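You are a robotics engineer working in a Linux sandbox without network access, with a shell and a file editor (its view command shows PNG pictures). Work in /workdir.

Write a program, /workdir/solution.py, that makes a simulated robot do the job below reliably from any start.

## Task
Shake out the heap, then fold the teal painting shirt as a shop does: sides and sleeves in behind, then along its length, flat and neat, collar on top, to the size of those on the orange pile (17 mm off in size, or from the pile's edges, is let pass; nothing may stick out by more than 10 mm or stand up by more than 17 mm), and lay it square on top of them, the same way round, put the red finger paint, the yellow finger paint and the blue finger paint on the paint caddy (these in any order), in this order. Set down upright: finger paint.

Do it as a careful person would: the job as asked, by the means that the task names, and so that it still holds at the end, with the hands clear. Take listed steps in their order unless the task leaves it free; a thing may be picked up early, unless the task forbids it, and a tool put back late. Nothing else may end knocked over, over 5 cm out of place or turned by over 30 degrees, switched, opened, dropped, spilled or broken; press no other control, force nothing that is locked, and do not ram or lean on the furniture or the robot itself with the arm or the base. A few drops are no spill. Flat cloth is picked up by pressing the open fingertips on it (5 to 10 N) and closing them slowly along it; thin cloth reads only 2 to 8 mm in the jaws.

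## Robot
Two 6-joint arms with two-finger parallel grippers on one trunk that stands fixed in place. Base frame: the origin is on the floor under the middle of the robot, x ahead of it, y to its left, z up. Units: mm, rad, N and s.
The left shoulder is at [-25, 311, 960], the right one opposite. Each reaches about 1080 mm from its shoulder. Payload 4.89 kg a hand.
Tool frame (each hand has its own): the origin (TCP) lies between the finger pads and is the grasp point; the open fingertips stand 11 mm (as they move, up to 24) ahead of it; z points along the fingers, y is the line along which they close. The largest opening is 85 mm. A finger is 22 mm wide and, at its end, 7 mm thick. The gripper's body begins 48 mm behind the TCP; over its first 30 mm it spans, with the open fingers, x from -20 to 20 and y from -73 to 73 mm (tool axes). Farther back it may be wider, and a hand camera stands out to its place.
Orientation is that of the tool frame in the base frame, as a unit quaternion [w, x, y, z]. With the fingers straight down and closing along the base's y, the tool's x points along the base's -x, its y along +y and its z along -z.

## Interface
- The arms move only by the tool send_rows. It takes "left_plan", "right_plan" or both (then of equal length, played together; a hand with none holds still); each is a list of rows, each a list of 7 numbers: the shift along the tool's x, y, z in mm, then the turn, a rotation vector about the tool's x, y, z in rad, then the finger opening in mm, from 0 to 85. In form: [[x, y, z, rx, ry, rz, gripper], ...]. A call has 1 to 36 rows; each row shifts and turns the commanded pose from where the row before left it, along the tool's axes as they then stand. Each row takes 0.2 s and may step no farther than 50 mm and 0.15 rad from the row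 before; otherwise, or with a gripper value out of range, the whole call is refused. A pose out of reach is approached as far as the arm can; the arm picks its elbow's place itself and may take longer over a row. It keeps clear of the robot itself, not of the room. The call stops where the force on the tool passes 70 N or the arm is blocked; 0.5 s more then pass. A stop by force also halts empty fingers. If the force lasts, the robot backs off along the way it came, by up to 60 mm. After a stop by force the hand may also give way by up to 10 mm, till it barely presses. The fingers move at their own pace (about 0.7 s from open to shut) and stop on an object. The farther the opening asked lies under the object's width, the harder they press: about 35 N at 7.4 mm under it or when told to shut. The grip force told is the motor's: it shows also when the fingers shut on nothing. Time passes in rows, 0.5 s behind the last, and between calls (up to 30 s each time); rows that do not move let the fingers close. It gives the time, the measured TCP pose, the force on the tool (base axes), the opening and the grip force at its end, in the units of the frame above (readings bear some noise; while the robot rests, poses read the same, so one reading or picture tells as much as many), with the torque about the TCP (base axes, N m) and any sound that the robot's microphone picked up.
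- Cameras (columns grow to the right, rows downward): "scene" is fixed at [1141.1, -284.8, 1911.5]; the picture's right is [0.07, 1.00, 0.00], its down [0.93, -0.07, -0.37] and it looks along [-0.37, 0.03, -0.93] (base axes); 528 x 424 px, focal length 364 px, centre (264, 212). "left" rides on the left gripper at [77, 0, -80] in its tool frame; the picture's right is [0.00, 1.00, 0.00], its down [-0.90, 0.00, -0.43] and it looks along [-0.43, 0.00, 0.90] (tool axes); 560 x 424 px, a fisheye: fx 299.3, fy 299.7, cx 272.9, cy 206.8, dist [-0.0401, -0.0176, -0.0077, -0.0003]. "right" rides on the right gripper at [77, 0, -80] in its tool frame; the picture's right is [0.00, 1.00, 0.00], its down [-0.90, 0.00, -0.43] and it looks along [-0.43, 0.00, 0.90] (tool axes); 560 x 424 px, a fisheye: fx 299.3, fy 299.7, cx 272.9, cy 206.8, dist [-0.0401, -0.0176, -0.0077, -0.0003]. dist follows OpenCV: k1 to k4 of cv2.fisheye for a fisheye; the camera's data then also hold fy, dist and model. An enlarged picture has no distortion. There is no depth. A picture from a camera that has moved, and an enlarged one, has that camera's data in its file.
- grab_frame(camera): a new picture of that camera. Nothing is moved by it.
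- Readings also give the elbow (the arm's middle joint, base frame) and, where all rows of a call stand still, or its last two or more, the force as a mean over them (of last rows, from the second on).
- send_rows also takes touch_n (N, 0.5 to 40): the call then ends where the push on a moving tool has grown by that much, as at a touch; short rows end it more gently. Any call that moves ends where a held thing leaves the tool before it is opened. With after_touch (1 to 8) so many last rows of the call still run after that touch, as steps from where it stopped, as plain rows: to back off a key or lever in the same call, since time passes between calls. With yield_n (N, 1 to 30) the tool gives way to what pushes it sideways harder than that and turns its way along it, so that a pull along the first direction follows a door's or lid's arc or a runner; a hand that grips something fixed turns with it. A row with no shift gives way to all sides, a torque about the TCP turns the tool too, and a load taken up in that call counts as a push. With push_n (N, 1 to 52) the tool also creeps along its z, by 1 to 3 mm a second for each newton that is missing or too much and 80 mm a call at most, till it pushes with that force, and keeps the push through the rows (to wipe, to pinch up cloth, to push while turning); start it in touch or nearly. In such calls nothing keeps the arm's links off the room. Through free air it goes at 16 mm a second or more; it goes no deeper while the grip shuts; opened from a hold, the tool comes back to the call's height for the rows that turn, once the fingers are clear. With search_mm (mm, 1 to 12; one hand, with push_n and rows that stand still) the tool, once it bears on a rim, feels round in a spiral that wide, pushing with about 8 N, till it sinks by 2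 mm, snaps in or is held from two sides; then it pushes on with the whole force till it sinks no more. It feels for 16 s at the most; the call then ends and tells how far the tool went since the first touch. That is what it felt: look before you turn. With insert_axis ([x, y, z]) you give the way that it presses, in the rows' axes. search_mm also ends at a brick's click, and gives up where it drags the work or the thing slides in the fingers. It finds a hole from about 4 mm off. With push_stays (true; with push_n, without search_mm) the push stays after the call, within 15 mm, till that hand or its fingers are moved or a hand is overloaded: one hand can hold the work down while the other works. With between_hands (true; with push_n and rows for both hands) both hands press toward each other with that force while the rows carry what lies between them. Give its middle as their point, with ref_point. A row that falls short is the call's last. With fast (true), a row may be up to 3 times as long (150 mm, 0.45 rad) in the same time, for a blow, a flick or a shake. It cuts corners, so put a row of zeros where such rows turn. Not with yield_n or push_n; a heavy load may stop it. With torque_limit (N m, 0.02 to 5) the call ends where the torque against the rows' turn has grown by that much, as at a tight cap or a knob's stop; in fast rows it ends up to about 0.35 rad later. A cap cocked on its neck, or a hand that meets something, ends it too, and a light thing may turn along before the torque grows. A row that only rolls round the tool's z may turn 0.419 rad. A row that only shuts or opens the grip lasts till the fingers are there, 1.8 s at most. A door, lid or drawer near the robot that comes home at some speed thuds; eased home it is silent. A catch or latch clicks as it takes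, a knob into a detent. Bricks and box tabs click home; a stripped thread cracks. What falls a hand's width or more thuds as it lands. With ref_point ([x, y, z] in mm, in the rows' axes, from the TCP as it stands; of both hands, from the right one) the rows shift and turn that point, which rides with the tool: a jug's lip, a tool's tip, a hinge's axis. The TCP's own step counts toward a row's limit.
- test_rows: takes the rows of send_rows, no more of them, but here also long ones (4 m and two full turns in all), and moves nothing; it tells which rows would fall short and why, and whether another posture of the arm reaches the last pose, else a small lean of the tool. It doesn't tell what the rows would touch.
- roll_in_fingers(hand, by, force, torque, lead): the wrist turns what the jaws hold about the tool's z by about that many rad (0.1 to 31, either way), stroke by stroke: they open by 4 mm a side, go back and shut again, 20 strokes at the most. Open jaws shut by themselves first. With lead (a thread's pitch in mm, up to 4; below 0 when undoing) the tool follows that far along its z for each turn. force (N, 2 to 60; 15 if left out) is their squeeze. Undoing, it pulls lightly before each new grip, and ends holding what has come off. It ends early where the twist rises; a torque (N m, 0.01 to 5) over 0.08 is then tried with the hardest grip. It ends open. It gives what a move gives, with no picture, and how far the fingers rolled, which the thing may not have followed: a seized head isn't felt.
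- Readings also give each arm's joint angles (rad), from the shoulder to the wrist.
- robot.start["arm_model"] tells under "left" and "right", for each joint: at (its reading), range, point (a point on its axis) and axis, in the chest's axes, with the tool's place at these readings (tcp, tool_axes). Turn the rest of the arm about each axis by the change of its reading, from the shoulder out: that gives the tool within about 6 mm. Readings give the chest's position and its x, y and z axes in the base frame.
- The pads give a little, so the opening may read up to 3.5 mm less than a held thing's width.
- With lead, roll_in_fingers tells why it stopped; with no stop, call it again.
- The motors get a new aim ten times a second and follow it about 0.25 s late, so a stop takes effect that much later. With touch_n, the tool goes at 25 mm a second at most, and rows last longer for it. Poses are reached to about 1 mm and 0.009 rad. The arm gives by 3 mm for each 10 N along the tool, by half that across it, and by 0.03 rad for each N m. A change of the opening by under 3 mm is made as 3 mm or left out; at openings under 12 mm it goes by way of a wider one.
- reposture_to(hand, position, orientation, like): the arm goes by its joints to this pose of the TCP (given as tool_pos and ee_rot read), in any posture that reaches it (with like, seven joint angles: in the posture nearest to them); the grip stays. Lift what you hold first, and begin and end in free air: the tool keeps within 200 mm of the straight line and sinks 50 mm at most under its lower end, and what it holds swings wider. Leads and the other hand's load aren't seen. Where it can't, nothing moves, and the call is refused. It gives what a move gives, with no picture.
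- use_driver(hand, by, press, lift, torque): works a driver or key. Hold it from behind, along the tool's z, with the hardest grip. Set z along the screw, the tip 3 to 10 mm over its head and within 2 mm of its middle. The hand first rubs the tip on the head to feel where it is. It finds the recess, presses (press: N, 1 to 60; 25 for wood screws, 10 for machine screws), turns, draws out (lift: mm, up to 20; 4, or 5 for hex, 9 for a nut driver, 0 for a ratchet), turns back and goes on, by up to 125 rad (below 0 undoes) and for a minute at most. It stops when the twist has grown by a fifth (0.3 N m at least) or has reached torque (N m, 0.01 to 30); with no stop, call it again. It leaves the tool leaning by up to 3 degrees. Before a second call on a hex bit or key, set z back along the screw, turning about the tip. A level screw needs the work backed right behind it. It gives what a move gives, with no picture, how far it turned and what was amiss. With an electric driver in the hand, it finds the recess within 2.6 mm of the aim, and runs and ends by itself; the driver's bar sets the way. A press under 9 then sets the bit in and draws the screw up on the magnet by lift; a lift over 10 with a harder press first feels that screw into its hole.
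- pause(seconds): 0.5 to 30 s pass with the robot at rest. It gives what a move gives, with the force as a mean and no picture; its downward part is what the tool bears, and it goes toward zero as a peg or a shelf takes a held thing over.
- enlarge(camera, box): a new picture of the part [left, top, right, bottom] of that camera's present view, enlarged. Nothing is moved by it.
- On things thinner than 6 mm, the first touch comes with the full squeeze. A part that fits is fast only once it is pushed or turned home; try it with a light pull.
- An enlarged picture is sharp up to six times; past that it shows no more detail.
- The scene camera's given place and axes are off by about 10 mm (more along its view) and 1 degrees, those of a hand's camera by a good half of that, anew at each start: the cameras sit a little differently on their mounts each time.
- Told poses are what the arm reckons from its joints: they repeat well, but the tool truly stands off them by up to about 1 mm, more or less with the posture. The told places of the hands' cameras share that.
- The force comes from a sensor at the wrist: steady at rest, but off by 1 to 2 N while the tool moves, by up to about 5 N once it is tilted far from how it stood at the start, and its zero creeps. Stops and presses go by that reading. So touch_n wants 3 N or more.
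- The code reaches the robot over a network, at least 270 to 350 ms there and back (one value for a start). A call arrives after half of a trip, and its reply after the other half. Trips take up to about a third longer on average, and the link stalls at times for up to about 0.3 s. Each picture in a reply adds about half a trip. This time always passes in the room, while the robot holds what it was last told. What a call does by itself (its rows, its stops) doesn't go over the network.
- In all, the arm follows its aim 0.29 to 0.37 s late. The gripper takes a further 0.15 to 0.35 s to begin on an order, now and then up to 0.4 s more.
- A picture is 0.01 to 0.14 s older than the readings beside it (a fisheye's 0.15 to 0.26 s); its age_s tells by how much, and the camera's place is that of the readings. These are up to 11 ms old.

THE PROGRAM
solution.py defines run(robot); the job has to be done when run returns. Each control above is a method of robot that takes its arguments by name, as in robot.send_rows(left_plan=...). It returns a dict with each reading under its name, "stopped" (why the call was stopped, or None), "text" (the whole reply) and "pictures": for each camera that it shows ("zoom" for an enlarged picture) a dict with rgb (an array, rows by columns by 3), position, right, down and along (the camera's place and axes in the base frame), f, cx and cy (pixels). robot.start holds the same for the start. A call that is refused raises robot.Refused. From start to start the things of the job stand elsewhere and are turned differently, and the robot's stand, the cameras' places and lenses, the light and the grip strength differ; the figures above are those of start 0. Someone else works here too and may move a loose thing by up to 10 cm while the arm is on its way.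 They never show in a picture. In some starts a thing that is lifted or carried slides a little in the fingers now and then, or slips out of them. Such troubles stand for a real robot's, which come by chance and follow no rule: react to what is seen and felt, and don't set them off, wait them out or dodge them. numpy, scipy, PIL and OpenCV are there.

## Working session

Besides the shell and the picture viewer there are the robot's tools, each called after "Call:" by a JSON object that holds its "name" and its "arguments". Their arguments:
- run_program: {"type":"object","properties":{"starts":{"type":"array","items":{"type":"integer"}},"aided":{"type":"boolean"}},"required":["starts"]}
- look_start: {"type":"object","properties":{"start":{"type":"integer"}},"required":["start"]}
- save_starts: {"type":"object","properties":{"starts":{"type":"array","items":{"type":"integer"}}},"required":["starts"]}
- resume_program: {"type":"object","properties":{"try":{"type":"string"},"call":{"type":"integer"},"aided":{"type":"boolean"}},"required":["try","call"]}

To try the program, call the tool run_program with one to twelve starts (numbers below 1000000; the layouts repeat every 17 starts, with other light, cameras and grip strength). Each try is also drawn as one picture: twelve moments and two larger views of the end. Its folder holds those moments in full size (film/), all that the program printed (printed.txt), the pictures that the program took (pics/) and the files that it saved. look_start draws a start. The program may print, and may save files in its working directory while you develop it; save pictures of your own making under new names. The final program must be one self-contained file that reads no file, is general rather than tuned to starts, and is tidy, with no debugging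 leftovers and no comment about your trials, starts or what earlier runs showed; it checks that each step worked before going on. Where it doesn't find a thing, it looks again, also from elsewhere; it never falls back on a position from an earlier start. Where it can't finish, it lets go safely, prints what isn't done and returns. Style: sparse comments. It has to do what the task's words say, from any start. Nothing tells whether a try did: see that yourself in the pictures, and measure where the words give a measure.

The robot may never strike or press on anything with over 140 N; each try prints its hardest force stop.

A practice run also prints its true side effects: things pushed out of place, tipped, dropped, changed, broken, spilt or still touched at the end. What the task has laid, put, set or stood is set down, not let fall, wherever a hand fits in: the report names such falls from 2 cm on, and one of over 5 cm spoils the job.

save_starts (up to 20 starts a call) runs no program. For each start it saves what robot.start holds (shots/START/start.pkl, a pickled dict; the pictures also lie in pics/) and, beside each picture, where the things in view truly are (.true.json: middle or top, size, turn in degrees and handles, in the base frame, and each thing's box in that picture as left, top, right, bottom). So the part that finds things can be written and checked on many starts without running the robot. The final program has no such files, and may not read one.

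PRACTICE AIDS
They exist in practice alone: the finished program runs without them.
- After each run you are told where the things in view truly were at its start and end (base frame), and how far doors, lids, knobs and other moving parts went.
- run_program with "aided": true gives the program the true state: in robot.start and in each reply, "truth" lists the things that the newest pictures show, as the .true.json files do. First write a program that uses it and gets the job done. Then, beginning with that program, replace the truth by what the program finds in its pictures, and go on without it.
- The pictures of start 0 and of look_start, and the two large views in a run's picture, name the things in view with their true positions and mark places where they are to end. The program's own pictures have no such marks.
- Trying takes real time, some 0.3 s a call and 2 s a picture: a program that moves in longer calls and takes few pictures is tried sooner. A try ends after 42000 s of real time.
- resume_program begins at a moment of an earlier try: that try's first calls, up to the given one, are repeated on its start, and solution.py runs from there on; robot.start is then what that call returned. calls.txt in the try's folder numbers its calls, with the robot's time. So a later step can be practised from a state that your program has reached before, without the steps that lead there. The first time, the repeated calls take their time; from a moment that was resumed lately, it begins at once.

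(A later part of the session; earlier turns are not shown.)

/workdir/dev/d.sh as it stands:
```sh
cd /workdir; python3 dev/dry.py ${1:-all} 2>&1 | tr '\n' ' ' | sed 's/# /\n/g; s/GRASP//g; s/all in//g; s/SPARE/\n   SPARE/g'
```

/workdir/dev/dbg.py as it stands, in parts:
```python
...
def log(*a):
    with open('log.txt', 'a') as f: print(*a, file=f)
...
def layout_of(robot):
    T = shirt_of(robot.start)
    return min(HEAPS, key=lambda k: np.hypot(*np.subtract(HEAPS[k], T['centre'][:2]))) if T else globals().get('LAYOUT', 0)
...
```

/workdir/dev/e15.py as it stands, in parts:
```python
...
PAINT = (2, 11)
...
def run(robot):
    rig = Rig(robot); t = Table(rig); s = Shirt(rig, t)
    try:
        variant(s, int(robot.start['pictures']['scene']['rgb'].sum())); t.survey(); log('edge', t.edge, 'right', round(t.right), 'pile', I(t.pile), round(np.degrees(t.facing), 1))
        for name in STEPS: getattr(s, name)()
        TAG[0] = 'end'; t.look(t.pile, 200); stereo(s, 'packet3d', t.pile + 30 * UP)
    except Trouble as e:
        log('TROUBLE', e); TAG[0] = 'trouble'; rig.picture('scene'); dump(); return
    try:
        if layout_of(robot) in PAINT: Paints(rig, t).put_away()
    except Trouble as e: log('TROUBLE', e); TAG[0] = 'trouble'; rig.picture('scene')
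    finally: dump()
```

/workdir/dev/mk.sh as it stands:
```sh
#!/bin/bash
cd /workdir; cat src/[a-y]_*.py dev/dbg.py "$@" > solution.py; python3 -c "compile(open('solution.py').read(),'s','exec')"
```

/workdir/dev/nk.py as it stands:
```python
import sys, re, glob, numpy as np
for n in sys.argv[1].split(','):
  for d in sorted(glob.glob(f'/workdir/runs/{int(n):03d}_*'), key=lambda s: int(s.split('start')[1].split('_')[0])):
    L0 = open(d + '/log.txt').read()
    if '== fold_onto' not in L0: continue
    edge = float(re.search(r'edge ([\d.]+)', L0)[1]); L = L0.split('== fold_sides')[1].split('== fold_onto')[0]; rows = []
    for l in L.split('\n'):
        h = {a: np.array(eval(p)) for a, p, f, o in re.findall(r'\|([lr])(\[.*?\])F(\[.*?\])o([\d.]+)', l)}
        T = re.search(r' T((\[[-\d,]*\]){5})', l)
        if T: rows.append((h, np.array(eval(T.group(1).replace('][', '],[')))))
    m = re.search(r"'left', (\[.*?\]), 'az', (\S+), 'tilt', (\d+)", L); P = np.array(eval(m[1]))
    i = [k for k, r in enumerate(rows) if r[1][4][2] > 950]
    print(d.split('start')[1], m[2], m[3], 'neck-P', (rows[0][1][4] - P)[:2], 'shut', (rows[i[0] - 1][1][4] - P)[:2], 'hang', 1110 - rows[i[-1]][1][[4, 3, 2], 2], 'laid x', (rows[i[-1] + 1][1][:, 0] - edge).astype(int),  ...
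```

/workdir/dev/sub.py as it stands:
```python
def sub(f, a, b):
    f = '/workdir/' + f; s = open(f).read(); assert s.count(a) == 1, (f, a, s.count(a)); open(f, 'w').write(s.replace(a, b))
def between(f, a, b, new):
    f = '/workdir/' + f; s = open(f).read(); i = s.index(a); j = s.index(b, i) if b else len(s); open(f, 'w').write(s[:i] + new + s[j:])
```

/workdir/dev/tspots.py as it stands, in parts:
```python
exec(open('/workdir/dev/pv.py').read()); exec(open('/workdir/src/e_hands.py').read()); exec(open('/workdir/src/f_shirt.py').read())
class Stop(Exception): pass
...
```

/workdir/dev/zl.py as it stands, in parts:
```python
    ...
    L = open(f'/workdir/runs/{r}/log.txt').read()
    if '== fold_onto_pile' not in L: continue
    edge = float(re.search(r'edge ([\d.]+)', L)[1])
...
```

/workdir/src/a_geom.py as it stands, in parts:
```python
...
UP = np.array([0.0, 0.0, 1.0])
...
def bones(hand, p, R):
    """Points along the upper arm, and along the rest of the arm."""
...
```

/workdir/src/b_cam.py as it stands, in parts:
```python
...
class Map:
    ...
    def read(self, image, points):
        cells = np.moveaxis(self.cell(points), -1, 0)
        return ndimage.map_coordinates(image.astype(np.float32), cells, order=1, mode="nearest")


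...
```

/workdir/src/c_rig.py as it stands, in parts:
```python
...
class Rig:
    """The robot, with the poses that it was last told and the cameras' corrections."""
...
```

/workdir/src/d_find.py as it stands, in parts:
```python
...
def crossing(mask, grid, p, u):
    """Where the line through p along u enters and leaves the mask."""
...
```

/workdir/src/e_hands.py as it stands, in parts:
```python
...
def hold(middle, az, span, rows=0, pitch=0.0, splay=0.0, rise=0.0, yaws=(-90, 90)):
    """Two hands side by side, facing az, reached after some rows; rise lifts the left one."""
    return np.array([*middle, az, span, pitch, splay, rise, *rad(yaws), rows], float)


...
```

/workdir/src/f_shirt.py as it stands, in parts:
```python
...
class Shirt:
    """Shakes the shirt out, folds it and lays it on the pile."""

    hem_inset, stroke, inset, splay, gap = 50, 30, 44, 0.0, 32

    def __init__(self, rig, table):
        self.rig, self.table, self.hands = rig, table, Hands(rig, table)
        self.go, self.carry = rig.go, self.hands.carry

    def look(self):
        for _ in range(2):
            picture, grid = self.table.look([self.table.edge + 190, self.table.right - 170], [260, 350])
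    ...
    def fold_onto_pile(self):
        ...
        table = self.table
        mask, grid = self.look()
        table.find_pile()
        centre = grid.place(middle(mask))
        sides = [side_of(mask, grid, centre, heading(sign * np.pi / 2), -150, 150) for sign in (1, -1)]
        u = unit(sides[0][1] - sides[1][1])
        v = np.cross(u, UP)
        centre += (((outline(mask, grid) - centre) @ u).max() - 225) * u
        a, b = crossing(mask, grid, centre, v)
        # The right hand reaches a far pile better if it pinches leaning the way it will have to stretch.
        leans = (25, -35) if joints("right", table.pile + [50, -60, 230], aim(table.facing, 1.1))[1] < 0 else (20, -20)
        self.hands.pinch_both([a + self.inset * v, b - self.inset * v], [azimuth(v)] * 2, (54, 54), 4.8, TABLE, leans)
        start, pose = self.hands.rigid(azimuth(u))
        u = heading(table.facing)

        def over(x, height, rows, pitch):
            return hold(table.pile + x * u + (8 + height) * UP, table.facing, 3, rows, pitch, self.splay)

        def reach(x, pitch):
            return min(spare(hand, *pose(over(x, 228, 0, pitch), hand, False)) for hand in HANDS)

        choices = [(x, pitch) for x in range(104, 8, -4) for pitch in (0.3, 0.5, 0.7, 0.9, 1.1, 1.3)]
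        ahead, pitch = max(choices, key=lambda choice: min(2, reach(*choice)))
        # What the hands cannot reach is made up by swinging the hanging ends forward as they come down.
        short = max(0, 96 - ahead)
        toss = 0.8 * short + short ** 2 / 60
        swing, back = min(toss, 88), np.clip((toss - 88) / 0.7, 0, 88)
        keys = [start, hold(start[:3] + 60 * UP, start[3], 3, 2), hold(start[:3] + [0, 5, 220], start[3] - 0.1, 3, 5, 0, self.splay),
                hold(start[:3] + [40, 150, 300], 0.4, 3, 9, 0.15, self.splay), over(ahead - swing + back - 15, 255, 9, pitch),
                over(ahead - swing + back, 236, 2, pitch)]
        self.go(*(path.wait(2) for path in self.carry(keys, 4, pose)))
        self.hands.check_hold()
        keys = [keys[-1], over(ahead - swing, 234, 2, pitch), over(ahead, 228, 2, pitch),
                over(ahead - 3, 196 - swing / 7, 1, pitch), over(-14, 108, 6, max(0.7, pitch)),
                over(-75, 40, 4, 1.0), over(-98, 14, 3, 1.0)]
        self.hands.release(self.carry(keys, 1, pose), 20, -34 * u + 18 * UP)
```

```bash
cd /workdir && python3 dev/an.py 32 - 1.0 && python3 dev/nk.py 32 | cut -c1-200; grep -h "SPARE\|SHORT\|TROUBLE" runs/032_*/log.txt | cut -c1-150
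```

```text
238 35 | w [173,170,175] h0h1t2t3n [53,111,50,130,68] top 776 | x -108..120 228x215 87/-79 97/-94 111/-103 tips 41 n 17 top 818 med 809
239 35 | w [169,168,172] h0h1t2t3n [65,107,21,134,81] top 766 | x -115..114 229x208 89/-80 103/-90 110/-96 tips 46 n 9 top 821 med 808
240 25 | w [174,172,181] h0h1t2t3n [44,122,34,145,92] top 768 | x -112..119 231x205 89/-84 87/-98 95/-110 tips 52 n -21 top 822 med 807
241 35 | w [160,166,169] h0h1t2t3n [61,124,28,129,75] top 779 | x -111..113 224x206 82/-78 97/-88 108/-97 tips 53 n 10 top 822 med 812
242 25 | w [170,166,159] h0h1t2t3n [55,96,21,130,89] top 779 | x -112..112 224x204 81/-76 88/-92 101/-102 tips 64 n -4 top 823 med 812
243 25 | w [168,167,169] h0h1t2t3n [51,117,34,126,75] top 768 | x -110..111 221x209 80/-82 101/-91 108/-97 tips 10 n 10 top 822 med 809
244 35 | w [157,157,156] h0h1t2t3n [57,72,5,120,76] top 770 | x -111..107 218x191 83/-77 85/-87 90/-98 tips 88 n -2 top 822 med 813
247 25 | w [170,168,171] h0h1t2t3n [51,97,30,139,73] top 776 | x -109..114 223x186 87/-79 89/-87 93/-91 tips 68 n 7 top 825 med 814
249 25 | w [163,165,174] h0h1t2t3n [59,125,31,137,69] top 770 | x -107..116 223x194 84/-87 92/-89 102/-91 tips 71 n 19 top 824 med 814
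250 35 | w [159,163,159] h0h1t2t3n [40,74,19,121,64] top 772 | x -107..114 221x190 85/-77 91/-81 99/-88 tips 91 n 11 top 825 med 813
251 35 | w [166,165,159] h0h1t2t3n [70,109,25,129,90] top 772 | x -109..113 222x201 84/-73 86/-93 85/-110 tips 79 n -17 top 827 med 813
254 25 | w [174,173,174] h0h1t2t3n [68,141,36,137,95] top 767 | x -115..108 223x205 85/-88 93/-96 88/-109 tips 44 n -24 top 827 med 813
238 -20 40 neck-P [-28  89] shut [-31  80] hang [ 67 141 297] laid x [ 63 117  57 139  83] free [ 59 117  56 136  74]
239 0 15 neck-P [-26  86] shut [-27  73] hang [ 69 145 306] laid x [ 80 123  35 148  95] free [ 74 116  30 143  90]
240 -4 0 neck-P [-23  89] shut [-26  77] hang [ 83 137 304] laid x [ 58 138  45 158 106] free [ 52 130  42 153 100]
241 -9 45 neck-P [-25  87] shut [-28  73] hang [ 60 146 299] laid x [ 75 139  35 139  86] free [ 65 128  32 133  79]
242 -3 0 neck-P [-27  88] shut [-28  77] hang [ 86 135 314] laid x [ 66 110  34 143 108] free [ 62 103  28 137  96]
243 -19 45 neck-P [-18  89] shut [-25  75] hang [ 75 142 301] laid x [ 69 134  46 139  92] free [ 61 127  44 136  85]
244 -15 40 neck-P [-17  86] shut [-23  74] hang [ 72 143 304] laid x [ 77  96  25 139  97] free [ 72  87  20 135  91]
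247 -18 40 neck-P [-26  87] shut [-28  76] hang [ 72 140 309] laid x [ 72 123  48 157  95] free [ 67 113  46 155  89]
249 -15 50 neck-P [-25  89] shut [-29  78] hang [ 69 143 300] laid x [ 72 136  46 151  88] free [ 67 133  39 145  77]
250 -17 45 neck-P [-21  88] shut [-23  77] hang [ 74 147 304] laid x [ 64 101  40 147  90] free [ 60  94  39 141  84]
251 -4 15 neck-P [-24  86] shut [-25  75] hang [ 84 137 307] laid x [ 80 121  36 140 107] free [ 75 114  30 134  95]
254 0 5 neck-P [-20  90] shut [-24  77] hang [ 82 131 308] laid x [ 78 143  38 141 102] free [ 68 141  36 137  95]
   SPARE gap fold_onto_pile -19 8 / 32 [649, -313, 982] [736, -329, 985]
   SPARE gap fold_onto_pile -2 4 / 7 [701, -111, 763] [780, -111, 763]
   SPARE gap fold_onto_pile -2 0 / 2 [701, -111, 760] [780, -111, 761]
   SPARE gap fold_onto_pile -2 0 / 8 [701, -111, 760] [780, -111, 761]
   SPARE gap fold_onto_pile -4 8 / 32 [703, -87, 988] [783, -103, 984]
   SPARE gap fold_sides 0 4 / 21 [699, -308, 831] [928, -382, 833]
   SPARE gap fold_sides -16 4 / 21 [644, -360, 830] [893, -429, 832]
   SPARE table fold_sides left 78 26 / 69
   SPARE gap fold_onto_pile -6 7 / 32 [648, -305, 962] [732, -318, 963]
   SPARE gap fold_onto_pile -21 8 / 32 [652, -336, 989] [734, -352, 983]
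   SPARE gap fold_onto_pile -1 4 / 32 [694, -106, 874] [776, -108, 874]
   SPARE gap fold_onto_pile 0 8 / 32 [693, -71, 983] [778, -87, 984]
```

View /workdir/pics/st.png

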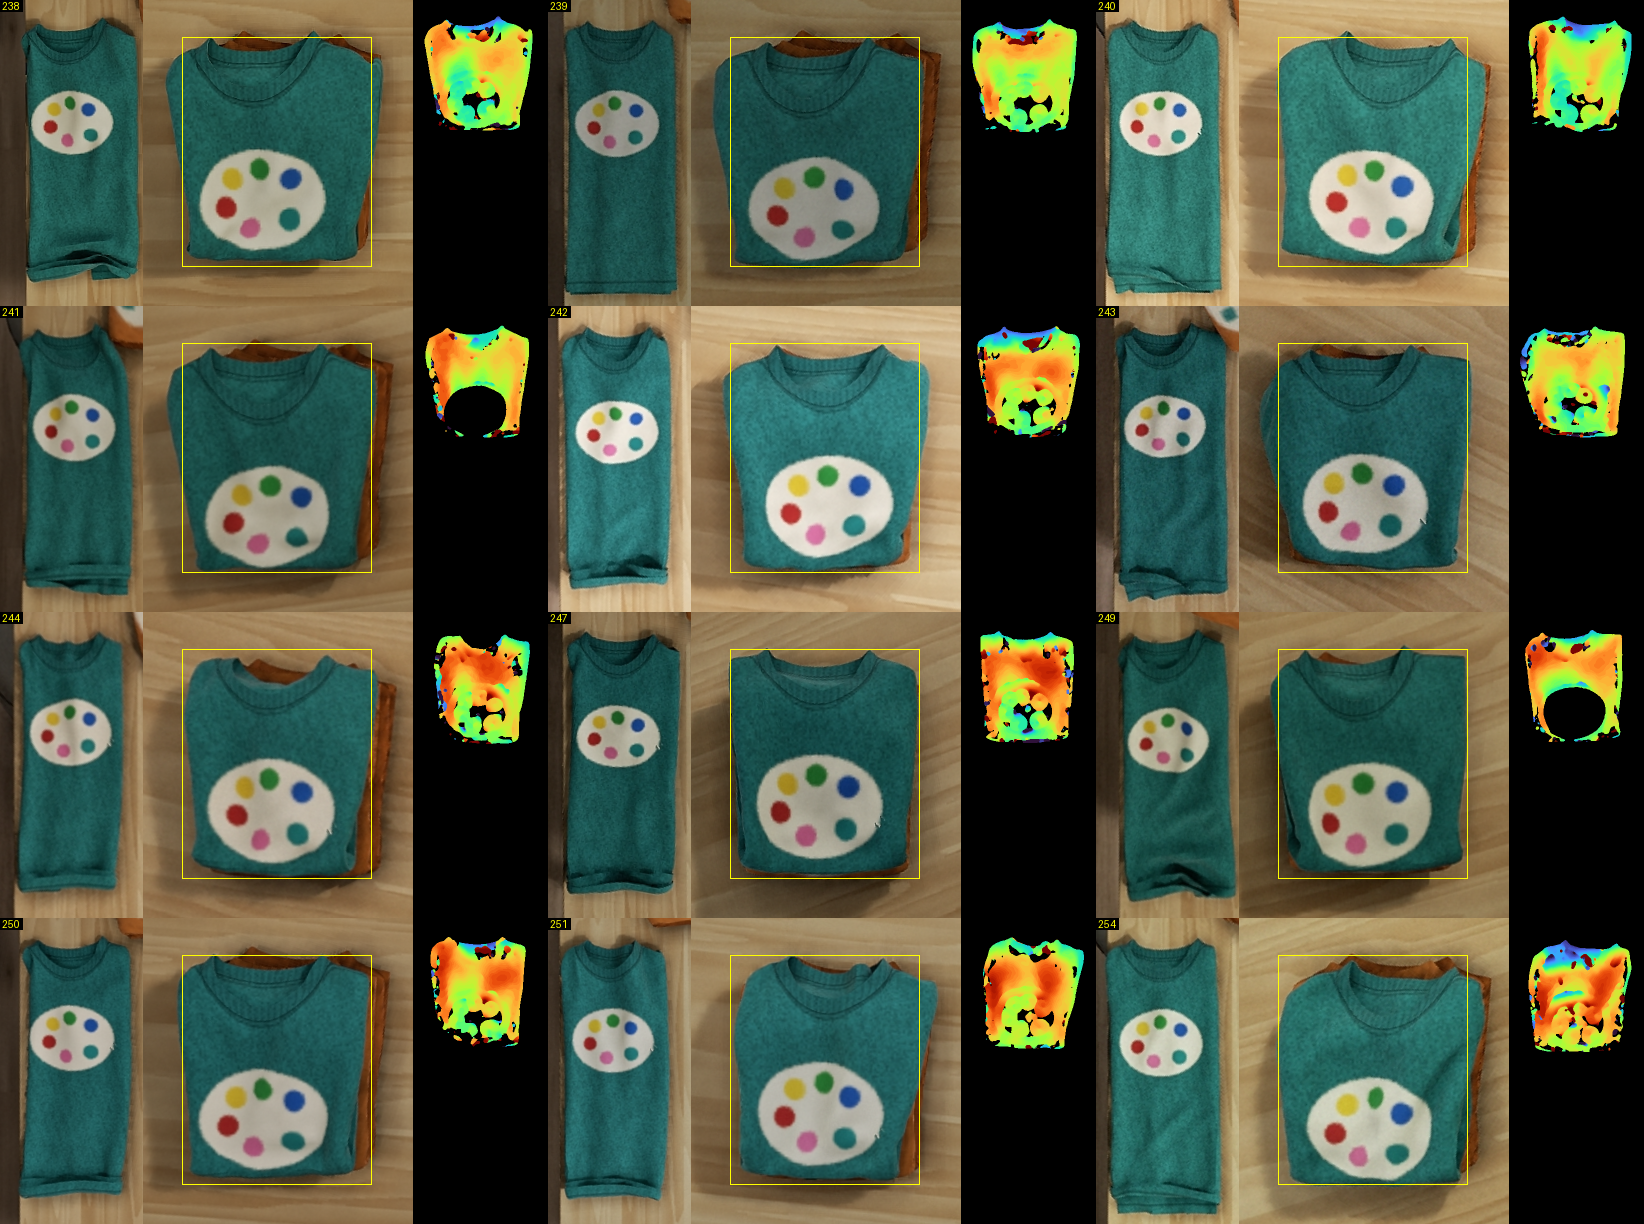

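```bash
cd /workdir; cat > dev/fc.py <<'E'
"""fc.py runs: final pinch readings against flare."""
import sys, re, glob, subprocess, numpy as np
out = subprocess.run(['python3', 'dev/an.py', sys.argv[1], '-', '0.3'], capture_output=True, text=True).stdout
for line in out.split('\n'):
    m = re.match(r'(\d+) (.*?)\| w (\[.*?\]) h0h1t2t3n (\[.*?\]).*x (\S+) (\d+)x(\d+) (\S+) (\S+) (\S+) tips (\S+)', line)
    if not m: continue
    d = [d for n in sys.argv[1].split(',') for d in glob.glob(f'runs/{int(n):03d}_start{m[1]}')][0]; L = open(d + '/log.txt').read().split('== fold_onto_pile')[1]
    o = [(float(a), float(b)) for a, b in re.findall(r'\|l.*?o([\d.]+)\|r.*?o([\d.]+)', L)]; o = [x for x in o if max(x) < 12]
    sp = re.search(r"spots.*?(\[.*?\]), 'az', (\S+), 'tilt', (\d+).*?(\[.*?\]), 'az', (\S+), 'tilt', (\d+)", L); ah = re.search(r'ahead (\d+) pitch (\S+)', L)
    w = eval(m[3]); c = eval(m[4]); T = [np.array(eval(t.replace('][', '],['))) for t in re.findall(r' T((?:\[[-\d,]*\]){5})', L)]
    hang = [t for t in T if t[4][2] > 800 and t[2][2] > 840]
    far = [int(x) for x in m[10].split('/')]
    print(m[1], int(m[1]) % 17, m[2], 'w', w[0], w[1], 'W', m[7], 'fl', int(m[7]) - w[0], 'L/R', far[0] - w[0] // 2, -far[1] - w[0] // 2, 'tips', c[3] - c[2], round(np.linalg.norm((hang[0][2] - hang[0][3])[:2])) if hang else '-', m[11], 'o', *[f'{a}/{b}' for a, b in o[-2:]], 'az', sp[2], sp[5], 'tilt', sp[3], sp[6], 'ah', ah[1], ah[2])
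E
python3 dev/fc.py 29,30,31,32
```

```text
171 1 48  w 177 177 W 212 fl 35 L/R 4 25 tips 82 41 28 o 4.3/8.4 3.1/6.7 az 0 0 tilt 25 25 ah 68 1.1
173 3 42  w 167 167 W 191 fl 24 L/R 6 13 tips 109 86 82 o 6.4/6.7 5.3/5.9 az -14 1 tilt 45 20 ah 104 1.1
175 5 48  w 172 175 W 212 fl 40 L/R 17 12 tips 100 22 20 o 5.9/7.9 5.3/6.8 az -29 1 tilt 50 20 ah 104 0.5
176 6 48  w 177 181 W 209 fl 32 L/R 23 9 tips 91 21 13 o 6.7/6.4 6.1/5.6 az -8 2 tilt 40 20 ah 104 0.7
177 7 42  w 174 180 W 214 fl 40 L/R 2 25 tips 105 27 -9 o 4.4/6.8 3.6/6.1 az 0 0 tilt 20 25 ah 72 1.3
179 9 48  w 173 175 W 211 fl 38 L/R 20 19 tips 94 33 28 o 6.6/6.6 5.2/5.2 az 1 1 tilt 25 25 ah 104 0.9
181 11 42  w 176 178 W 232 fl 56 L/R 7 30 tips 80 38 -48 o 3.9/6.5 3.6/5.7 az -4 -4 tilt 20 25 ah 104 0.5
182 12 42  w 169 169 W 200 fl 31 L/R 14 18 tips 103 75 78 o 6.4/5.3 5.3/4.8 az 0 0 tilt 30 25 ah 104 0.5
183 13 48  w 179 176 W 207 fl 28 L/R 21 6 tips 102 57 50 o 4.5/5.2 4.8/4.5 az 0 0 tilt 25 25 ah 80 1.1
184 14 48  w 167 165 W 191 fl 24 L/R 8 16 tips 116 76 71 o 6.3/6.3 4.9/5.2 az 0 0 tilt 25 30 ah 104 0.5
186 16 42  w 175 171 W 200 fl 25 L/R 6 9 tips 110 61 42 o 5.1/6.8 5.1/6.1 az 1 1 tilt 25 25 ah 24 1.1
187 0 0  w 174 171 W 204 fl 30 L/R 23 7 tips 81 50 52 o 5.9/5.6 5.2/5.2 az -1 -1 tilt 25 25 ah 104 0.5
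188 1 0  w 176 175 W 213 fl 37 L/R 12 23 tips 102 49 33 o 7.2/7.2 6.1/5.1 az 2 2 tilt 25 25 ah 68 1.1
189 2 0  w 188 184 W 225 fl 37 L/R 16 18 tips 68 23 -28 o 6.8/4.3 5.2/4.0 az 1 1 tilt 20 25 ah 100 1.3
190 3 10  w 169 174 W 212 fl 43 L/R 20 21 tips 102 36 31 o 6.0/6.4 4.8/5.6 az -12 3 tilt 40 20 ah 104 1.1
191 4 0  w 179 175 W 197 fl 18 L/R 16 1 tips 104 58 22 o 7.3/8.4 5.7/6.8 az 1 1 tilt 25 25 ah 68 1.1
192 5 10  w 164 175 W 197 fl 33 L/R 19 12 tips 110 26 -4 o 6.4/7.2 4.5/6.7 az -24 1 tilt 50 20 ah 104 0.5
193 6 10  w 181 176 W 214 fl 33 L/R 18 14 tips 99 44 39 o 6.7/6.7 6.1/6.4 az 0 0 tilt 40 20 ah 104 0.5
194 7 10  w 173 167 W 195 fl 22 L/R 16 5 tips 106 80 75 o 7.6/8.1 6.4/6.4 az -1 -1 tilt 25 30 ah 68 1.1
196 9 10  w 174 177 W 211 fl 37 L/R 11 25 tips 106 34 28 o 5.9/6.3 5.3/5.0 az 0 0 tilt 25 25 ah 104 0.9
198 11 10  w 177 176 W 215 fl 38 L/R 22 17 tips 95 44 39 o 6.3/6.3 5.2/5.2 az -1 -1 tilt 25 25 ah 104 0.5
203 16 10  w 178 170 W 194 fl 16 L/R -12 16 tips 108 84 74 o 6.3/6.3 4.8/4.8 az -1 -1 tilt 25 30 ah 40 1.1
220 16 10  w 181 179 W 210 fl 29 L/R 6 22 tips 98 66 54 o 6.0/5.2 4.8/4.5 az 2 2 tilt 25 25 ah 28 1.1
205 1 35 0.8  w 177 173 W 203 fl 26 L/R 10 16 tips 104 60 52 o 6.5/6.8 4.5/6.0 az 0 0 tilt 20 30 ah 68 1.1
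211 7 35 0.8  w 168 169 W 194 fl 26 L/R 12 14 tips 111 83 74 o 7.2/6.3 6.0/6.0 az 6 6 tilt 30 25 ah 68 1.1
217 13 20 0.8  w 160 165 W 189 fl 29 L/R 10 15 tips 115 86 84 o 5.3/6.0 4.8/4.8 az 1 1 tilt 25 30 ah 80 1.1
237 16 20 0.8  w 175 170 W 220 fl 45 L/R 5 14 tips 97 44 34 o 6.7/6.4 6.1/5.8 az 0 0 tilt 30 25 ah 24 1.1
238 0 35  w 173 170 W 215 fl 42 L/R 25 17 tips 80 37 41 o 5.6/7.3 5.2/5.9 az 1 1 tilt 25 30 ah 104 0.5
239 1 35  w 169 168 W 208 fl 39 L/R 26 12 tips 113 53 46 o 6.5/7.8 5.6/5.9 az 0 0 tilt 20 30 ah 64 1.1
240 2 25  w 174 172 W 205 fl 31 L/R 8 23 tips 111 66 52 o 5.3/5.9 5.0/5.0 az 0 0 tilt 25 25 ah 96 1.3
241 3 35  w 160 166 W 206 fl 46 L/R 28 17 tips 101 52 53 o 6.5/5.2 5.2/4.8 az -5 0 tilt 40 20 ah 104 0.9
242 4 25  w 170 166 W 204 fl 34 L/R 16 17 tips 109 68 64 o 6.5/4.7 4.3/5.0 az 0 0 tilt 25 30 ah 64 1.1
243 5 25  w 168 167 W 209 fl 41 L/R 24 13 tips 92 23 10 o 6.2/6.6 5.9/6.2 az -25 0 tilt 50 20 ah 104 0.5
244 6 35  w 157 157 W 191 fl 34 L/R 12 20 tips 115 90 88 o 7.1/6.4 6.4/4.3 az -1 -1 tilt 35 25 ah 104 0.5
247 9 25  w 170 168 W 186 fl 16 L/R 8 6 tips 109 76 68 o 5.1/5.9 4.7/4.7 az -2 -2 tilt 25 30 ah 104 0.9
249 11 25  w 163 165 W 194 fl 31 L/R 21 10 tips 106 72 71 o 5.6/7.6 5.3/6.3 az 1 1 tilt 35 20 ah 104 0.5
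250 12 35  w 159 163 W 190 fl 31 L/R 20 9 tips 102 89 91 o 6.5/6.1 5.1/5.1 az -2 -2 tilt 30 30 ah 104 0.3
251 13 35  w 166 165 W 201 fl 35 L/R 2 27 tips 104 76 79 o 6.5/6.5 5.2/4.8 az 0 0 tilt 25 30 ah 76 1.1
254 16 25  w 174 173 W 205 fl 31 L/R 1 22 tips 101 55 44 o 7.2/7.2 6.0/6.0 az 1 1 tilt 20 30 ah 40 1.1
```

```bash
cd /workdir && cat dev/arms.py | head -40; cat > /tmp/v.py <<'E'
import os
def variant(s, k):
    s.inset, s.splay = eval(os.environ['V'])
def elbow_room(left, right):
    L, R = bones("left", *left), bones("right", *right); best = (1e9,)
    for i, a in enumerate(L):
        for j, b in enumerate(R):
            D = np.linalg.norm(a[:, None] - b[None], axis=-1) - (135 if i and j else 175)
            if i and j: D[30:, 30:] = 999
            k = np.unravel_index(D.argmin(), D.shape); best = min(best, (D.min(), i, int(k[0]), j, int(k[1])))
    if best[0] < WORST[0][0] and TAG[0] == 'fold_onto_pile' and INPLAY[0]: WORST[0] = best
    return best[0]
WORST = [(1e9,)]; INPLAY = [0]; _p2 = Rig.play
def _pl(r, *a, **k):
    INPLAY[0] = 1; WORST[0] = (1e9,); o = _p2(r, *a, **k); INPLAY[0] = 0
    if WORST[0][0] < 0: log('GRASP worst', round(WORST[0][0]), WORST[0][1:])
    return o
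Rig.play = _pl; PAINT = ()
E
dev/mk.sh dev/e15.py /tmp/v.py; for v in "44,0" "56,0" "56,0.1"; do echo "== $v"; V=$v dev/d.sh 0,3,5,6,11,1,16 | sed 's/\[[-0-9, ]*\] \[[-0-9, ]*\]//; s/   SPARE gap fold_onto_pile//' | tr -d '\n' | sed 's/\([0-9]\+ t 1\)/\n\1/g; s/  */ /g'; echo; done
```

```text
def links(hand, p, R):
    """Capsules (end, end, radius) of an arm."""
    q = joints(hand, p, R)[0]; M = np.array([1.0, SIDE[hand], 1.0])
    d, n = heading(-q[0]), heading(-q[0] - np.pi / 2)
    base = np.array([60.0, 420, 960])
    elbow = base + 425 * (np.sin(q[1]) * d + np.cos(q[1]) * UP)
    wrist = elbow + 392 * (np.sin(q[1] + q[3]) * d + np.cos(q[1] + q[3]) * UP)
    pts = [M * v for v in (base + 138 * n, elbow + 138 * n, elbow + 11 * n, wrist + 11 * n, wrist + 134 * n)] + [p - 242 * R[:, 2], p - 100 * R[:, 2], p]
    return list(zip(pts, pts[1:])) + [(p + R @ [77, 0, -80], p + R @ [40, 0, -120])]
def seg(a, b):
    u = np.linspace(0, 1, 15)[:, None]
    return np.linalg.norm((a[0] + u * (a[1] - a[0]))[:, None] - (b[0] + u * (b[1] - b[0]))[None], axis=-1).min()
NAMES = ['upper', 'elbow', 'fore', 'w1', 'w2', 'hand', 'fing', 'cam']
def gaps(L, R, n=3):
    a, b = links('left', *L), links('right', *R)
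    return sorted((round(seg(x, y)), NAMES[i], NAMES[j]) for i, x in enumerate(a) for j, y in enumerate(b))[:n]
== 44,0

0 t 168 tilts [25, 20] ahead 104 pitch 0.5 
3 t 168 SPARE gap fold_sides -1 4 / 21 tilts [35, 20] ahead 104 pitch 1.1 
5 t 168 tilts [40, 20] ahead 104 pitch 0.3 
6 t 167 tilts [35, 20] ahead 104 pitch 0.5 
11 t 168 tilts [30, 20] ahead 104 pitch 0.5 
1 t 170 tilts [25, 25] ahead 60 pitch 1.1 
16 t 169 tilts [25, 25] ahead 40 pitch 1.1 
== 56,0

0 t 168 tilts [30, 20] ahead 104 pitch 0.5 
3 t 168 SPARE gap fold_sides -1 4 / 21 tilts [40, 20] ahead 100 pitch 1.1 
5 t 168 tilts [45, 20] ahead 104 pitch 0.3 
6 t 167 tilts [40, 20] ahead 104 pitch 0.5 SPARE table fold_onto_pile left 75 17 / 49 
11 t 168 tilts [35, 20] ahead 104 pitch 0.5 
1 t 170 tilts [25, 30] ahead 56 pitch 1.1 
16 t 169 tilts [25, 25] ahead 24 pitch 1.1 
== 56,0.1

0 t 168 tilts [30, 20] ahead 104 pitch 0.5 
3 t 168 SPARE gap fold_sides -1 4 / 21 tilts [40, 20] -13 8 / 32 worst -13 (1, 28, 0, 11) ahead 92 pitch 1.1 SPARE table fold_onto_pile left 71 17 / 50 
5 t 168 tilts [45, 20] ahead 104 pitch 0.5 
6 t 167 tilts [40, 20] ahead 104 pitch 0.5 SPARE table fold_onto_pile left 64 17 / 48 
11 t 167 tilts [35, 20] ahead 104 pitch 0.5 
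1 t 170 tilts [25, 30] ahead 56 pitch 1.1 
16 t 169 tilts [25, 25] ahead 40 pitch 1.1 
```

```bash
cd /workdir && python3 - <<'E'
exec(open('/workdir/dev/sub.py').read())
between('dev/e15.py', 'PAINT = ', 'def run', '''PAINT = ()
def variant(s, k):
    s.spacing, s.splay = {0: (56, 0), 2: (56, 0), 9: (56, 0), 13: (56, 0), 4: (56, .08), 8: (56, .08), 12: (56, .08), 15: (56, .08)}.get(k, (76, .12)); log('VAR', s.spacing, s.splay)
''')
sub('dev/e15.py', "int(robot.start['pictures']['scene']['rgb'].sum())", 'layout_of(robot)')
sub('src/f_shirt.py', 'hem_inset, stroke, inset, splay, gap = 50, 30, 44, 0.0, 32', 'hem_inset, stroke, spacing, splay, gap = 50, 30, 76, 0.0, 32')
sub('src/f_shirt.py', '        a, b = crossing(mask, grid, centre, v)\n', '        centre = np.mean(crossing(mask, grid, centre, v), axis=0)\n')
sub('src/f_shirt.py', '[a + self.inset * v, b - self.inset * v]', '[centre - self.spacing / 2 * v, centre + self.spacing / 2 * v]')
sub('src/f_shirt.py', 'else (20, -20)', 'else (25, -25)')
E
dev/mk.sh dev/e15.py; dev/d.sh 0,2,4,8,9,10,12,14,15,1,11,13
```

```text
0 t 168   tilts [35, 35]    
   SPARE gap fold_onto_pile -34 8 / 32 [660, -308, 984] [727, -320, 984]   ahead 104 pitch 0.5 
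2 t 169   tilts [35, 35]    
   SPARE gap fold_onto_pile -8 6 / 32 [656, -118, 937] [724, -123, 937]   ahead 92 pitch 1.1 
4 t 170   tilts [35, 35]    
   SPARE gap fold_onto_pile -28 6 / 32 [655, -98, 937] [725, -103, 937]   ahead 76 pitch 1.1    
   SPARE table fold_onto_pile right 77 17 / 48 
8 t 170   tilts [35, 35]    
   SPARE gap fold_onto_pile -57 7 / 32 [656, -262, 963] [726, -270, 963]   ahead 104 pitch 0.5    
   SPARE table fold_onto_pile right 76 17 / 50 
9 t 169   tilts [35, 35]    
   SPARE gap fold_onto_pile -29 7 / 32 [657, -289, 964] [725, -297, 964]   ahead 104 pitch 0.9 
10 t 166   tilts [25, 30]    
   SPARE gap fold_onto_pile -43 5 / 32 [699, -192, 905] [783, -197, 905]   ahead 104 pitch 0.7 
12 t 168   tilts [35, 35]    
   SPARE gap fold_onto_pile -71 8 / 32 [659, -332, 983] [728, -345, 983]   ahead 104 pitch 0.3 
14 t 169   tilts [25, 30]    
   SPARE gap fold_onto_pile -35 7 / 32 [650, -205, 963] [734, -214, 963]   ahead 104 pitch 0.5 
15 t 166   tilts [40, 30]    
   SPARE gap fold_onto_pile -36 6 / 32 [703, -162, 936] [772, -167, 937]   ahead 100 pitch 1.1 
1 t 170   tilts [30, 25]   ahead 60 pitch 1.1 
11 t 167   tilts [30, 25]    
   SPARE gap fold_onto_pile -35 8 / 32 [650, -336, 983] [734, -352, 983]   ahead 104 pitch 0.5 
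13 t 171   tilts [40, 30]   ahead 60 pitch 1.1 
```

```bash
cd /workdir && python3 - <<'E'
exec(open('/workdir/dev/sub.py').read())
sub('src/f_shirt.py', 'hold(start[:3] + 60 * UP, start[3], 3, 2), hold(start[:3] + [0, 5, 220], start[3] - 0.1, 3, 5, 0, self.splay)', 'hold(start[:3] + [0, 15, 60], start[3] - 0.05, 3, 2), hold(start[:3] + [10, 75, 220], start[3] - 0.35, 3, 5, 0, self.splay)')
sub('src/f_shirt.py', 'start[:3] + [40, 150, 300], 0.4, 3, 9,', 'start[:3] + [40, 170, 300], 0.4, 3, 7,')
E
dev/mk.sh dev/e15.py; dev/d.sh 0,2,4,8,9,10,12,14,15,1,11,13 | tr -d '\n' | sed 's/\([0-9]\+ t 1\)/\n\1/g; s/  */ /g'
```

```text
0 t 168 tilts [35, 35] ahead 104 pitch 0.5 
2 t 168 tilts [35, 35] ahead 92 pitch 1.1 
4 t 170 tilts [35, 35] ahead 76 pitch 1.1 SPARE table fold_onto_pile right 77 17 / 48 
8 t 169 tilts [35, 35] SPARE gap fold_onto_pile -3 6 / 30 [663, -208, 937] [731, -226, 937] ahead 104 pitch 0.5 SPARE table fold_onto_pile right 76 17 / 50 
9 t 168 tilts [35, 35] ahead 104 pitch 0.9 
10 t 166 tilts [25, 30] ahead 104 pitch 0.7 
12 t 168 tilts [35, 35] SPARE gap fold_onto_pile -20 6 / 30 [663, -289, 937] [731, -307, 937] ahead 104 pitch 0.3 
14 t 169 tilts [25, 30] ahead 104 pitch 0.5 
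15 t 166 tilts [40, 30] ahead 100 pitch 1.1 
1 t 170 tilts [30, 25] ahead 60 pitch 1.1 
11 t 167 tilts [30, 25] ahead 104 pitch 0.5 
13 t 170 tilts [40, 30] ahead 60 pitch 1.1 
```

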